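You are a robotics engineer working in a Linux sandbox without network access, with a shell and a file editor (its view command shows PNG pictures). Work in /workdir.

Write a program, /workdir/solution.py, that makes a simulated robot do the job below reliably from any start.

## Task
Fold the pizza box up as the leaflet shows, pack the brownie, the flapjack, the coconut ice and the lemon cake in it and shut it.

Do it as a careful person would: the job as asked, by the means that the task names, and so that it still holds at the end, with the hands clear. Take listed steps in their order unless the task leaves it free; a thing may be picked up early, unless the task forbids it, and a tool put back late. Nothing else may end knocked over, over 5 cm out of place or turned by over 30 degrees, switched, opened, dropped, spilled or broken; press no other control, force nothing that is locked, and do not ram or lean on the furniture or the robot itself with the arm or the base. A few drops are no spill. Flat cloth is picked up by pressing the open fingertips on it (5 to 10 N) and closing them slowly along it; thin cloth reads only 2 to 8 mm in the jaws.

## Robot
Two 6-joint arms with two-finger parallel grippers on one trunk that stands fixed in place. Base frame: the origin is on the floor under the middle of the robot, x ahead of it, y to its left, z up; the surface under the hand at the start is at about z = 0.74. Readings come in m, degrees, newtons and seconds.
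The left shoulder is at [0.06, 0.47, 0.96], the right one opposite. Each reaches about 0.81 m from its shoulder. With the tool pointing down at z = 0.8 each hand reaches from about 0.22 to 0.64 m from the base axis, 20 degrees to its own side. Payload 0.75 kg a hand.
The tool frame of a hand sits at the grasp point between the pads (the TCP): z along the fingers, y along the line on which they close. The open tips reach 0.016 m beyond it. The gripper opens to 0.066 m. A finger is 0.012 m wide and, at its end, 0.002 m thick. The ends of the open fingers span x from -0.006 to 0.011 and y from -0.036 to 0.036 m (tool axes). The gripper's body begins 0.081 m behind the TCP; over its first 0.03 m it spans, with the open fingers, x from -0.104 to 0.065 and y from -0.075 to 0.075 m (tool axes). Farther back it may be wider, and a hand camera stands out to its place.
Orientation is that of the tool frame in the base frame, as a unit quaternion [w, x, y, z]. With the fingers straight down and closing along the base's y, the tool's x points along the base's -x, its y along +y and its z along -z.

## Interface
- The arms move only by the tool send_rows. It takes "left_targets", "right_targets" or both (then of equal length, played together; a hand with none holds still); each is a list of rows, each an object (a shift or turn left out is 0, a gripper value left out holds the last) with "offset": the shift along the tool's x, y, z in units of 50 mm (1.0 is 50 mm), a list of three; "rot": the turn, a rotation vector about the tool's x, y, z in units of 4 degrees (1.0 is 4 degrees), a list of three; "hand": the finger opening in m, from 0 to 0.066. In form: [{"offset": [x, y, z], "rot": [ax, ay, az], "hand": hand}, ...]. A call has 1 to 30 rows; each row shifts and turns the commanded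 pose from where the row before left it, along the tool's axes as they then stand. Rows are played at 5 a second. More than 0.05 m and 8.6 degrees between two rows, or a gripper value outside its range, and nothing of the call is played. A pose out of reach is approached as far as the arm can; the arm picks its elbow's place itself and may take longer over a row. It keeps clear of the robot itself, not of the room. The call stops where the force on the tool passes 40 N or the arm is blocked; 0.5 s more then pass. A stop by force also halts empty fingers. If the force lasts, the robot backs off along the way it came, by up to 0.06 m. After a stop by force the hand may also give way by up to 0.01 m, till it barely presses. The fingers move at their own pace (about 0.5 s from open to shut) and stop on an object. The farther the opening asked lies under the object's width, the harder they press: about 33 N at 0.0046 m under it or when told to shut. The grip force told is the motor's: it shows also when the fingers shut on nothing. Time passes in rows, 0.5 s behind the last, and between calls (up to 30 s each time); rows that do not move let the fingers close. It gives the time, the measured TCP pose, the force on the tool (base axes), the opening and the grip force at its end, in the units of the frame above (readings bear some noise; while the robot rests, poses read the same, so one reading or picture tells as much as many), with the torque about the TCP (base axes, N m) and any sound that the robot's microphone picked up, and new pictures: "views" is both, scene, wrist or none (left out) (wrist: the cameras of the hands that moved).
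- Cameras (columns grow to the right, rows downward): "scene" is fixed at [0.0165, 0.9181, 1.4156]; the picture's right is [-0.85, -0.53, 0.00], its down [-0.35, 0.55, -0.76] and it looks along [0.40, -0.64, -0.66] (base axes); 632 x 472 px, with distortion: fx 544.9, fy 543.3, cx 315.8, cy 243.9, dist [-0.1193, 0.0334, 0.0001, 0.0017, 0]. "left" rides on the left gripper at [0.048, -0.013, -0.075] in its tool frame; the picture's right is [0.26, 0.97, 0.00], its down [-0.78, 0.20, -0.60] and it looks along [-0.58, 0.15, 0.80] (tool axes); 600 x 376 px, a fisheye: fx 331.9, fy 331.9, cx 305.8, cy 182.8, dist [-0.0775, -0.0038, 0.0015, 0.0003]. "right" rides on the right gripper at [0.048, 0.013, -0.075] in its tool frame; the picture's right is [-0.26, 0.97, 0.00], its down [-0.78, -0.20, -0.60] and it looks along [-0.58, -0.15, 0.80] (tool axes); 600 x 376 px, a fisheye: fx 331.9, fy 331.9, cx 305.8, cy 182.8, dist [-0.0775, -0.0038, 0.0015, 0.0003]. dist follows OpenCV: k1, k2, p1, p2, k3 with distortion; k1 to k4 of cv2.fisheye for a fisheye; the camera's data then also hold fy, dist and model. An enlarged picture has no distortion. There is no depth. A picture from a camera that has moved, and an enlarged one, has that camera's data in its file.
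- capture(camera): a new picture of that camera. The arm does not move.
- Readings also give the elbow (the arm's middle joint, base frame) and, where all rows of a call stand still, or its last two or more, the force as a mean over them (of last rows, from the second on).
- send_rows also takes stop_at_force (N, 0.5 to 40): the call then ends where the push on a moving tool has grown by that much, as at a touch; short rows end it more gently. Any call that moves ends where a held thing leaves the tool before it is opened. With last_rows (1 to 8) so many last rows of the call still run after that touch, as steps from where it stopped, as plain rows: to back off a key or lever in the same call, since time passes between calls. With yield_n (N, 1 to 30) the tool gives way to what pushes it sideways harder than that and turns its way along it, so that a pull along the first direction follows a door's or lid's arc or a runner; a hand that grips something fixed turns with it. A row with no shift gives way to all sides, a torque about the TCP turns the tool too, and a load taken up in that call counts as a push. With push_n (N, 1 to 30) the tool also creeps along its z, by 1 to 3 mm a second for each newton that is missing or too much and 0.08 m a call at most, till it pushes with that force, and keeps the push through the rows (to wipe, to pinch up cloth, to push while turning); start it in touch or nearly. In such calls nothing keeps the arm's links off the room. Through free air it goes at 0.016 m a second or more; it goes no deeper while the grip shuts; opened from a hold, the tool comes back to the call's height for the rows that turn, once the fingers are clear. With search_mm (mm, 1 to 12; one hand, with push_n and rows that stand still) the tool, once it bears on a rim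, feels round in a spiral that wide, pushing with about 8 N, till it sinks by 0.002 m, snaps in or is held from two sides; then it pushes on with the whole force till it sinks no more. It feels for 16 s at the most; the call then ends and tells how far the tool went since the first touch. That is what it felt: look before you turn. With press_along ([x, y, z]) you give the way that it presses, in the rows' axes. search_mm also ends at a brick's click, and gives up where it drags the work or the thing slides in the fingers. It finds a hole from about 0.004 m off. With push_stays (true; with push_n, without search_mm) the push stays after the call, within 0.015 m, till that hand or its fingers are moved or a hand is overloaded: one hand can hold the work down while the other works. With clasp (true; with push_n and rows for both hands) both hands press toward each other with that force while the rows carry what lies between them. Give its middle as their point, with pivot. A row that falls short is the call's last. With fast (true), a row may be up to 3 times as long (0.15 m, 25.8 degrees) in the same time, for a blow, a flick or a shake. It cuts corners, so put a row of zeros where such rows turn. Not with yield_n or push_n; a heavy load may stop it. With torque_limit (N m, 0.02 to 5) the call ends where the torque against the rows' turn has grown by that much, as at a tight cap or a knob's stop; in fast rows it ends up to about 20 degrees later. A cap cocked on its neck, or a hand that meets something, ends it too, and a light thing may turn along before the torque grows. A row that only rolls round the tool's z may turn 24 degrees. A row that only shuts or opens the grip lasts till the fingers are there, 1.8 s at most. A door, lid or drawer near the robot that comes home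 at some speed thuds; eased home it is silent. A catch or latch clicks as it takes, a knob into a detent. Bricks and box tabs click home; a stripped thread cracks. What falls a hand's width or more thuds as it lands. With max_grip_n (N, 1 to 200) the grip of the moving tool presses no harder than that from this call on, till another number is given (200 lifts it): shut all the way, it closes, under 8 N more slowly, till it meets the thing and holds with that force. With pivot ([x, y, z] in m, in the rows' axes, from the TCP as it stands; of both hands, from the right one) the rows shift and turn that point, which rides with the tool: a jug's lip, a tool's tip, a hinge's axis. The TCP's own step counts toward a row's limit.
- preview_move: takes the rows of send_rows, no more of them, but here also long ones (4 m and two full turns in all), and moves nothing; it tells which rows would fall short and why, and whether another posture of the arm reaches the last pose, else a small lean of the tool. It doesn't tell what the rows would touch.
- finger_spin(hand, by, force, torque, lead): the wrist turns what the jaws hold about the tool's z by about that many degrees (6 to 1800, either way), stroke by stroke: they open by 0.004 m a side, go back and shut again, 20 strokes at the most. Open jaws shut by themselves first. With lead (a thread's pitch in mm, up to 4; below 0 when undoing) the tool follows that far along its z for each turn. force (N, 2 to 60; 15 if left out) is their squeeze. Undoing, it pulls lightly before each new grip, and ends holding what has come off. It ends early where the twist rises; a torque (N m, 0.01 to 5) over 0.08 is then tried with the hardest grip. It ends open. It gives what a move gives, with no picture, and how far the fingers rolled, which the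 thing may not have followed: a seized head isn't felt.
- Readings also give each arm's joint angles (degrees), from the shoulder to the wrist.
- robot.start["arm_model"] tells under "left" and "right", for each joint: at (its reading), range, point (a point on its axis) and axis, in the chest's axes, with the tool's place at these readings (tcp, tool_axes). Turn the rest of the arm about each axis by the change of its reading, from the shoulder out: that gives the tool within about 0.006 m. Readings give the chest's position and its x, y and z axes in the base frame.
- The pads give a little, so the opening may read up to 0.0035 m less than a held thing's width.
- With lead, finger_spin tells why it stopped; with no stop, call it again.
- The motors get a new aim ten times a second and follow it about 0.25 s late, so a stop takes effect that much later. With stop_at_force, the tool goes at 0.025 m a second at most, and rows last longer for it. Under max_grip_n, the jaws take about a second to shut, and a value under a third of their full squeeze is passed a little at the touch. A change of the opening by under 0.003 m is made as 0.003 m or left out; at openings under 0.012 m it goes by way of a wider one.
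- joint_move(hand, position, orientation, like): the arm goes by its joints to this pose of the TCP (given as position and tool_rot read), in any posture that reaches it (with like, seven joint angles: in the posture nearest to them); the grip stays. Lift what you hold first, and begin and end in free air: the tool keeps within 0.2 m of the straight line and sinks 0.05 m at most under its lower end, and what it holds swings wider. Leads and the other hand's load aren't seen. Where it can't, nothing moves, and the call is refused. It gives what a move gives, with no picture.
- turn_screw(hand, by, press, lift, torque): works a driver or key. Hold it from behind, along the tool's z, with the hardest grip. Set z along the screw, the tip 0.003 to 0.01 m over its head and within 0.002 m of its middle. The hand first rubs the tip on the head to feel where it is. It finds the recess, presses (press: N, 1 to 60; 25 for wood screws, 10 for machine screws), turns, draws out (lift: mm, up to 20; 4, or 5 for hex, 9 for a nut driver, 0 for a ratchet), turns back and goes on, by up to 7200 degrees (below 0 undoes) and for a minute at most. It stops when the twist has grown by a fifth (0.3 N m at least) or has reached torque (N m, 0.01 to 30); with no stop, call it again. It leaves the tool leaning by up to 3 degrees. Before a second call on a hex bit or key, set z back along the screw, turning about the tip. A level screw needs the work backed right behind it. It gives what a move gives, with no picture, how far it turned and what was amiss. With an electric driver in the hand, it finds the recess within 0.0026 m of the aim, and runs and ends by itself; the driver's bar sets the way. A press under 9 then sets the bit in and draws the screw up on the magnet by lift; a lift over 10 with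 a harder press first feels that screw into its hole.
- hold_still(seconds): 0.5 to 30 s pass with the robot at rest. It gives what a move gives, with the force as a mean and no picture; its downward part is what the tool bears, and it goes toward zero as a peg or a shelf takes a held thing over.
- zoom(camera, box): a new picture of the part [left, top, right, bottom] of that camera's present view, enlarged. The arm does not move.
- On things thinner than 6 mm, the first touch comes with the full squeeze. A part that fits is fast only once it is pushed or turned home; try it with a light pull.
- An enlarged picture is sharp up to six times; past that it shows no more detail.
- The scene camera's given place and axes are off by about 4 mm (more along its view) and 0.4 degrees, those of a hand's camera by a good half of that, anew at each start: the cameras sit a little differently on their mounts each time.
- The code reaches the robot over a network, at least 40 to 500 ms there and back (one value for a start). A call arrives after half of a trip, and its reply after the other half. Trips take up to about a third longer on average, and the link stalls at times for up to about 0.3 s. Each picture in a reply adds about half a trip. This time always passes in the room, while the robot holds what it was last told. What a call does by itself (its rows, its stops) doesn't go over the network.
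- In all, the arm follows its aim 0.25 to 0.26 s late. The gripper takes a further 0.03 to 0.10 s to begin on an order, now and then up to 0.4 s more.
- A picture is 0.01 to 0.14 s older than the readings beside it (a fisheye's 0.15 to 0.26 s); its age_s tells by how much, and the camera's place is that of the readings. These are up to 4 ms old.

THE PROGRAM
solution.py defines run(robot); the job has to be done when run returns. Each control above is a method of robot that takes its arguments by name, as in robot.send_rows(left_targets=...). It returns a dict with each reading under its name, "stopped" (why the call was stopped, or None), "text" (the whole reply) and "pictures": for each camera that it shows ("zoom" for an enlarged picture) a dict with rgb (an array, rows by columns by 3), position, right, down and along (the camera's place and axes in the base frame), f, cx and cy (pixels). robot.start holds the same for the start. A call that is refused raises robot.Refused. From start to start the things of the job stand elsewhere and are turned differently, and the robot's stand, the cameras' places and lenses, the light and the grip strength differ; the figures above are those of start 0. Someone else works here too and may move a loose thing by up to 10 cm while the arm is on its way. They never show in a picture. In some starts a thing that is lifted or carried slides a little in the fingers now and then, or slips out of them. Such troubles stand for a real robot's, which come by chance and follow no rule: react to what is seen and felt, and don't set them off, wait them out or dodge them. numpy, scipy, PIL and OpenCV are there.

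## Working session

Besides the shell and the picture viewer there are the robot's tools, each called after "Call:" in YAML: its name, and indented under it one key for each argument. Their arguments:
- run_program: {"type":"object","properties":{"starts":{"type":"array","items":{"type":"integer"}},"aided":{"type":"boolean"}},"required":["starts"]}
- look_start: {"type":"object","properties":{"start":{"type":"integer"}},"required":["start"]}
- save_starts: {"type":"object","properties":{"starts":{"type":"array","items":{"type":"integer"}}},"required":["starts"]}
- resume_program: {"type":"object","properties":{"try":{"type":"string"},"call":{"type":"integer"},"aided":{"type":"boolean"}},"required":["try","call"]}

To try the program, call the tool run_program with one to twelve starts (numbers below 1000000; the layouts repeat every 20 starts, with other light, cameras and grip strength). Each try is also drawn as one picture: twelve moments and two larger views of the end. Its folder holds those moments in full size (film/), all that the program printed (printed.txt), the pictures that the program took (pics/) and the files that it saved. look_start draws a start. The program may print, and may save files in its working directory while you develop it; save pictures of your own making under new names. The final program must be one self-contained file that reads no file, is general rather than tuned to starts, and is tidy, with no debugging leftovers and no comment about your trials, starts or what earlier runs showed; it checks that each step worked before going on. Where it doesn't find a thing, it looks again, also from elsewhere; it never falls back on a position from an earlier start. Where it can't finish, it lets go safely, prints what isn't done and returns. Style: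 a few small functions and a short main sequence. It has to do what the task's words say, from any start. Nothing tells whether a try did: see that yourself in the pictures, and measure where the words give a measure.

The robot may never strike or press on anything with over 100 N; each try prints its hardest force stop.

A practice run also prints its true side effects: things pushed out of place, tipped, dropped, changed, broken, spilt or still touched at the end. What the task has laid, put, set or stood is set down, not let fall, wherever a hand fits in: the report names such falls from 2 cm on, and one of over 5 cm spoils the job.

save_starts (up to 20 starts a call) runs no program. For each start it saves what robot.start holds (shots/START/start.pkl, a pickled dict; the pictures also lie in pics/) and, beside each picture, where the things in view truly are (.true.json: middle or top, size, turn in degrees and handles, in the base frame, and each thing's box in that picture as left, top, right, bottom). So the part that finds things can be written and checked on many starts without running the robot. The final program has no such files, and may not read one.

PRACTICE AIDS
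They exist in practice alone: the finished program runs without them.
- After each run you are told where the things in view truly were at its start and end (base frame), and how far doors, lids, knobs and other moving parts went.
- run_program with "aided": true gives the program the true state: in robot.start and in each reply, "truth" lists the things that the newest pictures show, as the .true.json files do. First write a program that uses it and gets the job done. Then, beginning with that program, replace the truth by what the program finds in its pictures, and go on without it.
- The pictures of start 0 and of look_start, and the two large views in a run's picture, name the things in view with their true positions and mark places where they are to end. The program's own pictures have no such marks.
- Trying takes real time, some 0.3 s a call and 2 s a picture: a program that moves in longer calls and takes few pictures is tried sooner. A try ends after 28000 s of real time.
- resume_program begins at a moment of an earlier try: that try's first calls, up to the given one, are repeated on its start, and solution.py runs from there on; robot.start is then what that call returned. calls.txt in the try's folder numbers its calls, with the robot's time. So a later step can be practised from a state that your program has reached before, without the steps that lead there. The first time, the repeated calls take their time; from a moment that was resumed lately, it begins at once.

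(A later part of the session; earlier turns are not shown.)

```bash
cd /workdir; ls dev; cat mk.sh lg.sh
```

```text
arm.py
cal.py
dbg.py
e1.py
e_loc.py
e_run.py
old
ops.py
see.py
#!/bin/bash
cd /workdir; out=""; for f in "$@"; do out="$out dev/$f.py"; done; cat $out > solution.py; python3 -m py_compile solution.py; date
#!/bin/bash
# lg.sh [start] : log of the newest run (env N,F,W,G=grep pattern,R=run)
n=${R:-$(ls /workdir/runs | tail -1 | cut -c1-3)}
for d in /workdir/runs/${n}_start${1:-*}; do echo "== $d"; sed 's/stopped (\(left\|right\) hand): the held thing left.*/SLIP/' $d/log.txt | grep -E -e "${G:-.}" | cut -c1-${W:-170} | tail -n +${F:-1} | head -${N:-80}; done
```

```bash
cd /workdir; cat dev/arm.py dev/see.py
```

```text
"""Fold the pizza box, pack the four cakes and shut it.

Lengths are in mm and angles in degrees. The world frame is the base frame with z = 0 on the table.
The box frame has its origin in the middle of the box's floor, v toward the lid and u across.
"""
import cv2
import numpy as np
from scipy.ndimage import map_coordinates
from scipy.optimize import least_squares
from scipy.spatial.transform import Rotation

X, Y, Z = np.eye(3)
TABLE = 740.0
DOWN = np.diag([-1.0, 1.0, -1.0])
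OPEN = 66.0


class Trouble(Exception):
    """A step that cannot be done."""


def rot(axis, degrees=1.0):
    return cv2.Rodrigues(np.asarray(axis, float) * np.radians(degrees))[0]


def rotvec(R):
    return Rotation.from_matrix(R).as_rotvec(degrees=True)


def sin(degrees):
    return np.sin(np.radians(degrees))


def cos(degrees):
    return np.cos(np.radians(degrees))


def atan(y, x):
    return np.degrees(np.arctan2(y, x))


def norm(v):
    return np.linalg.norm(v, axis=-1)


def vec(*values):
    return np.array(values, float)


# ------------------------------------------------------------------ arms
UPPER, FORE, WRIST = np.hypot(60, 300), 300.0, 199.7
TIP = vec(2.5, 0, 16)
FLANGE = np.array([[0, 0, 1], [0, 1, 0], [-1, 0, 0.0]])
LIMITS = np.array([[-175, 175], [-102, 68], [24, 176], [-172, 172], [8, 124], [-172, 172.0]])
NEUTRAL = vec(0, 0, 90, 0, 60, 0)
STIFFNESS = vec(43, 265, 227, 10, 60, 10)
SAG = vec(0, 2.3, 2.0, 5, 4, 0)


def tool(yaw, lean=0, toward=0):
    """Fingers down, turned by `yaw`, with the wrist leaning toward the compass direction `toward`."""
    return rot(vec(-sin(toward), cos(toward), 0), lean) @ rot(Z, yaw) @ DOWN


def shoulder(side):
    return vec(60, 470 * side, 960 - TABLE)


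def kinematics(side, q):
    """The point between the fingertips, the tool's axes, and each joint's axis and place."""
    p, R, joints = shoulder(side), np.eye(3), []
    links = (0 * X, vec(60, 0, 300), 0 * X, FORE * X, 0 * X, WRIST * X + FLANGE @ TIP)
    for axis, angle, link in zip((-side * Z, Y, Y, -side * X, Y, -side * X), q - vec(0, 0, 90, 0, 0, 0), links):
        joints.append((R @ axis, p))
        R = R @ rot(axis, angle)
        p = p + R @ link
    return p, R @ FLANGE, np.array(joints)


def posture(side, p, R, near=NEUTRAL):
    """The joint angles that put the fingertips at p with axes R, with the wrist's rolls nearest to `near`."""
    w = p - R @ (TIP + WRIST * Z) - shoulder(side)
    d = min(norm(w), UPPER + FORE - 1e-3)
    rise = atan(w[2], norm(w[:2]))
    a = np.degrees(np.arccos((UPPER ** 2 + d ** 2 - FORE ** 2) / (2 * UPPER * d)))
    b = np.degrees(np.arccos((FORE ** 2 + d ** 2 - UPPER ** 2) / (2 * FORE * d)))
    q0, q1 = -side * atan(w[1], w[0]), 90 - rise - a - atan(60, 300)
    M = (rot(Z, -side * q0) @ rot(Y, b - rise)).T @ R @ FLANGE.T
    q = vec(q0, q1, b - rise - q1 + 90, -side * atan(M[1, 0], -M[2, 0]), atan(norm(M[1:, 0]), M[0, 0]),
            -side * atan(M[0, 1], M[0, 2]))
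    return near + (q - near + 180) % 360 - 180


def slack(q):
    """Degrees left to the nearest joint limit or to a straight wrist."""
    return min(np.min(q - LIMITS[:, 0]), np.min(LIMITS[:, 1] - q))


def push(force, lever=0 * X):
    """The load of a force (N) that the hand is to exert at `lever` from the fingertips' middle."""
    return np.r_[force, np.cross(lever, force) / 1000]


FREE = push(0 * X)


class Hand:
    """One arm, commanded in true poses: joint offsets, sag, friction and softness are allowed for.

    A waypoint is (fingertips' middle, tool axes, opening, load), with the load as `push` gives it."""

    def __init__(self, robot, name):
        self.robot, self.name, self.side = robot, name, 1 if name == 'left' else -1
        self.offsets, self.mount_error, self.opening = np.zeros(6), np.zeros(6), OPEN
        self.read(robot.start)
        picture, (p, R, _) = robot.start['pictures'][name], kinematics(self.side, self.q)
        axes = np.transpose([picture['right'], picture['down'], picture['along']])
        self.mount = (R.T @ (1000 * np.array(picture['position']) - TABLE * Z - p),
                      R.T @ Rotation.from_matrix(axes).as_matrix())
        self.sync()

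    def read(self, reply):
        get = lambda key: np.array(reply[f'{self.name}_{key}'])
        R = Rotation.from_quat(get('tool_rot'), scalar_first=True).as_matrix()
        self.q = posture(self.side, 1000 * get('position') - TABLE * Z + R @ TIP, R, np.delete(get('joint angles'), 2))
        self.reply, self.force, self.moment = reply, get('ft_force'), get('moment')
        self.gap, self.squeeze = 1000 * get('opening'), get('gripper_force')

    def sync(self):
        """Command the pose that the arm is in, so that the rows have a known pose to count from."""
        self.aim, self.load, self.lead, self.trim = self.q.copy(), FREE, np.zeros(6), np.zeros(6)
        self.sent = self.q + self.give(self.q, FREE)[0]
        p, R, _ = kinematics(self.side, self.sent)
        self.read(self.robot.joint_move(
            hand=self.name, position=list((p - R @ TIP + TABLE * Z) / 1000), like=list(np.insert(self.sent, 2, 0)),
            orientation=list(Rotation.from_matrix(R).as_quat(scalar_first=True))))

    def give(self, q, load):
        """How far each joint must be commanded past q to bear the arm and the load, and the play of its friction."""
        p, R, joints = kinematics(self.side, q)
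        tip, mass = (np.cross(joints[:, 0], point - joints[:, 1]) / 1000 for point in (p, p - 116 * R[:, 2]))
        bend = np.degrees(np.c_[tip, joints[:, 0]] @ load / STIFFNESS)
        return SAG * mass[:, 2] + bend, vec(0.23, 1.58 * abs(mass[1, 2]), 0.45, 0.17, 0.13, 0.3)

    def pose(self):
        return kinematics(self.side, self.q + self.offsets)[:2]

    def goal(self):
        return kinematics(self.side, self.aim + self.offsets)[:2]

    def camera(self, q, offsets, mount_error):
        p, R, _ = kinematics(self.side, q + offsets)
        return p + R @ (self.mount[0] + mount_error[:3]), R @ rot(mount_error[3:]) @ self.mount[1]

    def rows(self, q, opening, load):
        """One row to the joint angles q, or two where one would be too long."""
        give, play = self.give(q, load)
        self.lead = np.clip(self.lead + 3 * (q - self.aim), -play, play)
        p0, R0, _ = kinematics(self.side, self.sent)
        self.aim, self.load, self.sent = q, load, q + give + self.trim + self.lead
        p1, R1, _ = kinematics(self.side, self.sent)
        shift, turn = R0.T @ (p1 - R1 @ TIP - p0 + R0 @ TIP), rotvec(R0.T @ R1)
        n = int(max(norm(shift) / 49, norm(turn) / 8.5)) + 1
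        grip = {} if opening is None else {'hand': float(np.clip(opening, 0, OPEN)) / 1000}
        self.opening = self.opening if opening is None else opening
        return [{'offset': list(shift @ rot(turn, i / n) / 50 / n), 'rot': list(turn / 4 / n), **grip} for i in range(n)]

    def steps(self, waypoints, step):
        """Joint angles, opening and load for each row along straight lines through the waypoints."""
        q, p0, R0, g0, f0 = self.aim + self.offsets, *self.goal(), self.opening, self.load
        for p, R, g, f in waypoints:
            r, t = rotvec(R @ R0.T), 0
            dt = full = 1 / np.ceil(max(norm(p - p0) / step, norm(r) / 7.6, 0.1))
            while t < 1 - 1e-6:
                s = min(1, t + dt)
                then = posture(self.side, p0 + s * (p - p0), rot(r, s) @ R0, q)
                if slack(then - self.offsets) < min(0, slack(q - self.offsets) - 0.5):
                    raise Trouble(f'the {self.name} arm cannot reach far enough')
                if abs(then - q).max() > 16:
                    dt /= 2
                    continue
                q, t, dt = then, s, min(full, 2 * dt)
                yield q - self.offsets, None if g is None else g0 + s * (g - g0), f0 + s * (f - f0)
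            p0, R0, g0, f0 = p, R, g0 if g is None else g, f

    def play(self, steps, **options):
        """Play the steps; tells whether they ran to their end."""
        rows = [row for step in list(steps) for row in self.rows(*step)]
        for i in range(0, len(rows), 30):
            self.read(self.robot.send_rows(**{self.name + '_targets': rows[i:i + 30]}, **options))
            if self.reply['stopped'] or 'out of reach' in self.reply['text']:
                self.sync()
                return False
        return True

    def move(self, *waypoints, step=35, **options):
        return self.play(self.steps(waypoints, step), **options)

    def go(self, p, R=None, opening=None, load=FREE, **options):
        return self.move((p, self.goal()[1] if R is None else R, opening, load), **options)

    def grip(self, opening, newtons):
        return self.play([(self.aim, opening, self.load)], max_grip_n=newtons)

    def travel(self, p, R, opening=None, height=110):
        """Go up, swing across above the work by the joints, and go down to p."""
        here, attitude = self.goal()
        steps = list(self.steps([(vec(*here[:2], height), attitude, None, FREE)], 40)) if here[2] < height - 5 else []
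        start = steps[-1][0] if steps else self.aim
        end = posture(self.side, vec(*p[:2], max(height, p[2])), R) - self.offsets
        if slack(end) < 0:
            raise Trouble(f'the {self.name} arm cannot reach far enough')
        way = [kinematics(self.side, start + t * (end - start)) for t in np.linspace(0, 1, 11)]
        pace = max(max(norm(a[0] - b[0]) / 42, norm(rotvec(a[1].T @ b[1])) / 7.8) for a, b in zip(way, way[1:]))
        n = int(max(10 * pace, abs(end - start).max() / 16)) + 1
        self.trim = np.zeros(6)
        done = self.play(steps + [(start + t * (end - start), opening, FREE) for t in np.arange(1, n + 1) / n])
        return done and (p[2] >= height or self.go(p, R))

    def settle(self, tolerance=1.2):
        for _ in range(3):
            if norm(self.pose()[0] - self.goal()[0]) < tolerance:
                return
            self.trim += 0.7 * (self.aim - self.q)
            self.play([(self.aim, None, self.load)])

    def look(self):
        self.play([(self.aim, None, self.load)])
        return View(self.robot.capture(camera=self.name)['pictures'][self.name], self)


# ------------------------------------------------------------------ the box as hinged panels
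def mirrored(half):
    return half + [(-u, v) for u, v in half[::-1]]


def make_panels():
    """name: (parent, middle of its crease, direction from the crease outward, outline), all as laid flat."""
    panels = {
        'floor': (None, (0, 0), 0, mirrored([(86.5, -91.6), (86.5, 91.6)])),
        'front': ('floor', (0, -91.6), -90, mirrored([(88.5, -142.6), (88.5, -91.6)])),
        'top': ('front', (0, -142.6), -90, mirrored([(84.5, -149.3), (84.5, -142.6)])),
        'inner': ('top', (0, -149.3), -90, mirrored([(31, -198), (32, -201), (64, -201), (65, -198), (82, -198),
                                                     (84.5, -149.3)])),
        'back': ('floor', (0, 91.6), 90, mirrored([(87, 91.6), (87, 143)])),
        'lid': ('back', (0, 143), 90, mirrored([(81.6, 143), (81.6, 316)])),
        'flap': ('lid', (0, 316), 90, mirrored([(78, 316), (66.5, 358.5)]))}
    wing = [(81.6, 150), (91, 151.5), (99, 156), (108, 166), (117, 179), (126, 196), (126, 293), (81.6, 309.5)]
    ear = [(90, 88.3), (136.5, 88.3), (136.5, 127), (126, 147.5), (90, 147.5)]
    for name, s in (('near', -1), ('far', 1)):
        outline = [(86.5 * s, -88.3), (138 * s, -88.3), (138 * s, 88.3), (86.5 * s, 88.3)]
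        panels[f'{name} side'] = ('floor', (86.5 * s, 0), 90 - 90 * s, outline)
        panels[f'{name} wing'] = ('lid', (81.6 * s, 245), 90 - 90 * s, [(u * s, v) for u, v in wing])
        for end, e in (('front', -1), ('back', 1)):
            panels[f'{name} {end} ear'] = (f'{name} side', (113 * s, 88.3 * e), 90 * e, [(u * s, v * e) for u, v in ear])
    return panels


def edge_points(outline):
    """Points along an outline in the card's middle plane, with their outward normals."""
    corners = np.c_[outline, np.full(len(outline), 1.5)]
    sense = np.sign(cv2.contourArea(np.float32(outline), True))
    found = [(a + (b - a) * s / norm(b - a), sense * np.cross(b - a, Z) / norm(b - a))
             for a, b in zip(corners, np.roll(corners, -1, 0)) for s in np.arange(3, norm(b - a) - 2, 4)]
    return np.array(found).transpose(1, 0, 2)


PANELS = make_panels()
NAMES = list(PANELS)
EDGES = [edge_points(outline) for *_, outline in PANELS.values()]
EDGE_OWNER = np.concatenate([np.full(edge.shape[1], i) for i, edge in enumerate(EDGES)])
EDGE_POINT, EDGE_NORMAL = np.concatenate(EDGES, 1)


class Box:
    """Where the box lies (x, y, yaw) and how far each of its creases is folded."""

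    def __init__(self, place, folds=None):
        self.place, self.folds = np.array(place, float), dict(folds or dict.fromkeys(NAMES, 0.0))

    def axes(self):
        return rot(Z, self.place[2])

    def at(self, u, v, z=0):
        return vec(*self.place[:2], 0) + self.axes() @ vec(u, v, z)

    def frames(self):
        """For each panel, the turn and shift that take it from the flat blank into the world."""
        frames = {None: (self.axes(), self.at(0, 0))}
        for name, (parent, crease, outward, _) in PANELS.items():
            (R, t), pivot = frames[parent], vec(*crease, 1.5)
            fold = rot(vec(sin(outward), -cos(outward), 0), self.folds[name])
            frames[name] = R @ fold, t + R @ (pivot - fold @ pivot)
        return [np.array([frames[name][k] for name in NAMES]) for k in (0, 1)]

    def edges(self, eye, which=slice(None)):
        """Edge points as they show from `eye`, their outward normals and the directions they run in."""
        R, t = (part[EDGE_OWNER[which]] for part in self.frames())
        p, out = np.einsum('nij,nj->ni', R, EDGE_POINT[which]) + t, np.einsum('nij,nj->ni', R, EDGE_NORMAL[which])
        face = R[:, :, 2] * np.sign(np.sum(R[:, :, 2] * (eye - p), 1))[:, None]
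        return p + 1.5 * face * (np.sum(out * (eye - p), 1) < 0)[:, None], out, np.cross(face, out)

    def covers(self, eye, points):
        """Whether the rays from `eye` through the points meet the box."""
        hit = np.zeros(len(points), bool)
        for (*_, outline), R, t in zip(PANELS.values(), *self.frames()):
            o, d = (eye - t) @ R, (points - eye) @ R
            s = (1.5 - o[2]) / (d[:, 2] + 1e-9)
            hull = cv2.convexHull(np.float32(outline))[:, 0]
            a, b = np.roll(hull, -1, 0) - hull, (o + s[:, None] * d)[:, None, :2] - hull
            hit |= (s > 0) & np.all(a[:, 0] * b[..., 1] > a[:, 1] * b[..., 0], 1)
        return hit

    def outline(self, eye):
        """The edge points on the box's silhouette from `eye`, and unit steps from them away from the box."""
        p, out, along = self.edges(eye)
        away = np.cross(along, p - eye)
        away *= (np.sign(np.sum(away * out, 1)) / norm(away))[:, None]
        which = np.flatnonzero(~self.covers(eye, p + 3 * away) & ~self.covers(eye, p + 7 * away))
        return which, p[which], away[which]


# ------------------------------------------------------------------ seeing the box
class View:
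    """A hand camera's picture. `warmth` is positive on card, negative on the table and near 0 elsewhere."""

    def __init__(self, picture, hand):
        self.picture, self.hand, self.q = picture, hand, hand.q.copy()
        self.eye, self.axes = hand.camera(self.q, hand.offsets, hand.mount_error)
        self.rgb = cv2.GaussianBlur(np.float32(picture['rgb']), (0, 0), 0.7)
        self.contrast = self.rgb[..., 0] - self.rgb[..., 2]
        self.warmth = self.contrast / (self.rgb.sum(2) + 60)
        self.kind = np.float32(self.warmth > 0.085) - np.float32(self.warmth < -0.04)

    def project(self, points, nudge=np.zeros(6)):
        """Pixels of world points; `nudge` shifts and turns the camera about the hand's fingertips."""
        pivot = self.eye + self.axes @ vec(0, 30, 100)
        d = ((points - pivot - nudge[:3]) @ rot(nudge[3:]) + pivot - self.eye) @ self.axes
        r, c = norm(d[..., :2]) + 1e-9, self.picture
        t = np.minimum(np.arctan2(r, d[..., 2]), 1.5)
        t = t * np.polyval([*c['dist'][3::-1], 1], t * t) / r
        return d[..., :2] * t[..., None] * (c['f'], c['fy']) + (c['cx'], c['cy'])

    def sample(self, image, pixels, order=1):
        return map_coordinates(image, [pixels[..., 1], pixels[..., 0]], order=order)

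    def score(self, box):
        """How much of the box's silhouette has card just inside and table just outside, less what has not."""
        _, p, away = box.outline(self.eye)
        inside, outside = (self.sample(self.kind, self.project(p + s * away), 0) for s in (-3, 3))
        return np.sum((inside > 0) & (outside < 0)) - np.sum((inside < 0) | (outside > 0))

    def search(self, box, reach, spin):
        """Move the box to the best of a grid of places around its own."""
        _, p, away = box.outline(self.eye)
        steps = np.arange(-reach, reach + 1, 10.0)
        shifts = np.stack(np.meshgrid(steps, steps, [0]), -1).reshape(-1, 1, 3)
        centre, best = box.at(0, 0), (-np.inf, 0)
        for turn in np.arange(-spin, spin + 1, 3.0):
            inside, outside = (self.sample(self.kind, self.project(
                (p[::4] + s * away[::4] - centre) @ rot(Z, turn).T + centre + shifts), 0) for s in (-9, 9))
            scores = np.sum((inside > 0) & (outside < 0), 1) - 0.5 * np.sum((inside < 0) | (outside > 0), 1)
            if scores.max() > best[0]:
                best = scores.max(), vec(*shifts[scores.argmax(), 0, :2], turn)
        box.place += best[1]

    def edge_offsets(self, pixels, normals, reach):
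        """Distances along the normals to the nearest change from card to table (NaN where there is none)."""
        steps = np.arange(-reach - 3, reach + 3.1, 0.5)
        line = pixels[:, None] + steps[:, None] * normals[:, None]
        contrast, kind = self.sample(self.contrast, line), self.sample(self.kind, line, 0)
        slope = contrast[:, 4:-8] - contrast[:, 8:-4]
        strength = np.where((kind[:, :-12] > 0) & (kind[:, 12:] < 0), slope, 0) * (1 - 0.3 * abs(steps[6:-6]) / reach)
        rows, best = np.arange(len(pixels)), np.clip(strength.argmax(1), 1, slope.shape[1] - 2)
        before, at, after = (slope[rows, best + k] for k in (-1, 0, 1))
        fine = np.clip(0.5 * (before - after) / np.minimum(before - 2 * at + after, -1e-3), -1, 1)
        return np.where(strength[rows, best] > 10, steps[6:-6][best] + 0.5 * fine, np.nan)

    def fit(self, box, place_sd, camera_sd, fold_sd):
        """Fit the box's place, its folds and the camera to the silhouette.

        Returns the fitted box, the camera's nudge, the covariance and the number of edge points that agree."""
        names = list(fold_sd)
        sd = np.r_[np.repeat(place_sd, (2, 1)), np.repeat(camera_sd, 3), [fold_sd[name] for name in names]]
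        x = np.zeros(len(sd))
        model = lambda x: Box(box.place + x[:3], {**box.folds, **{n: box.folds[n] + d for n, d in zip(names, x[9:])}})
        for reach in (30, 20, 12, 7, 4, 3):
            which, p, away = model(x).outline(self.eye)
            pixels = self.project(p, x[3:9])
            normals = self.project(p + away, x[3:9]) - pixels
            normals /= norm(normals)[:, None] + 1e-9
            offsets = self.edge_offsets(pixels, normals, reach)
            which, pixels, normals, offsets = (a[np.isfinite(offsets)] for a in (which, pixels, normals, offsets))
            J = np.transpose([np.sum((self.project(model(y).edges(self.eye, which)[0], y[3:9]) - pixels) * normals, 1)
                              for y in x + 1e-4 * np.eye(len(x))]) / 1e-4
            step, scale = np.zeros(len(x)), max(0.6, reach / 6)
            for _ in range(10):
                weight = 0.3 / (scale ** 2 + (offsets - J @ step) ** 2)
                information = J.T @ (J * weight[:, None]) + np.diag(sd ** -2.0)
                step = np.linalg.solve(information, J.T @ (weight * offsets) - x / sd ** 2)
            x = x + step
        return model(x), x[3:9], np.linalg.inv(information), np.sum(abs(offsets - J @ step) < 1.2)
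```

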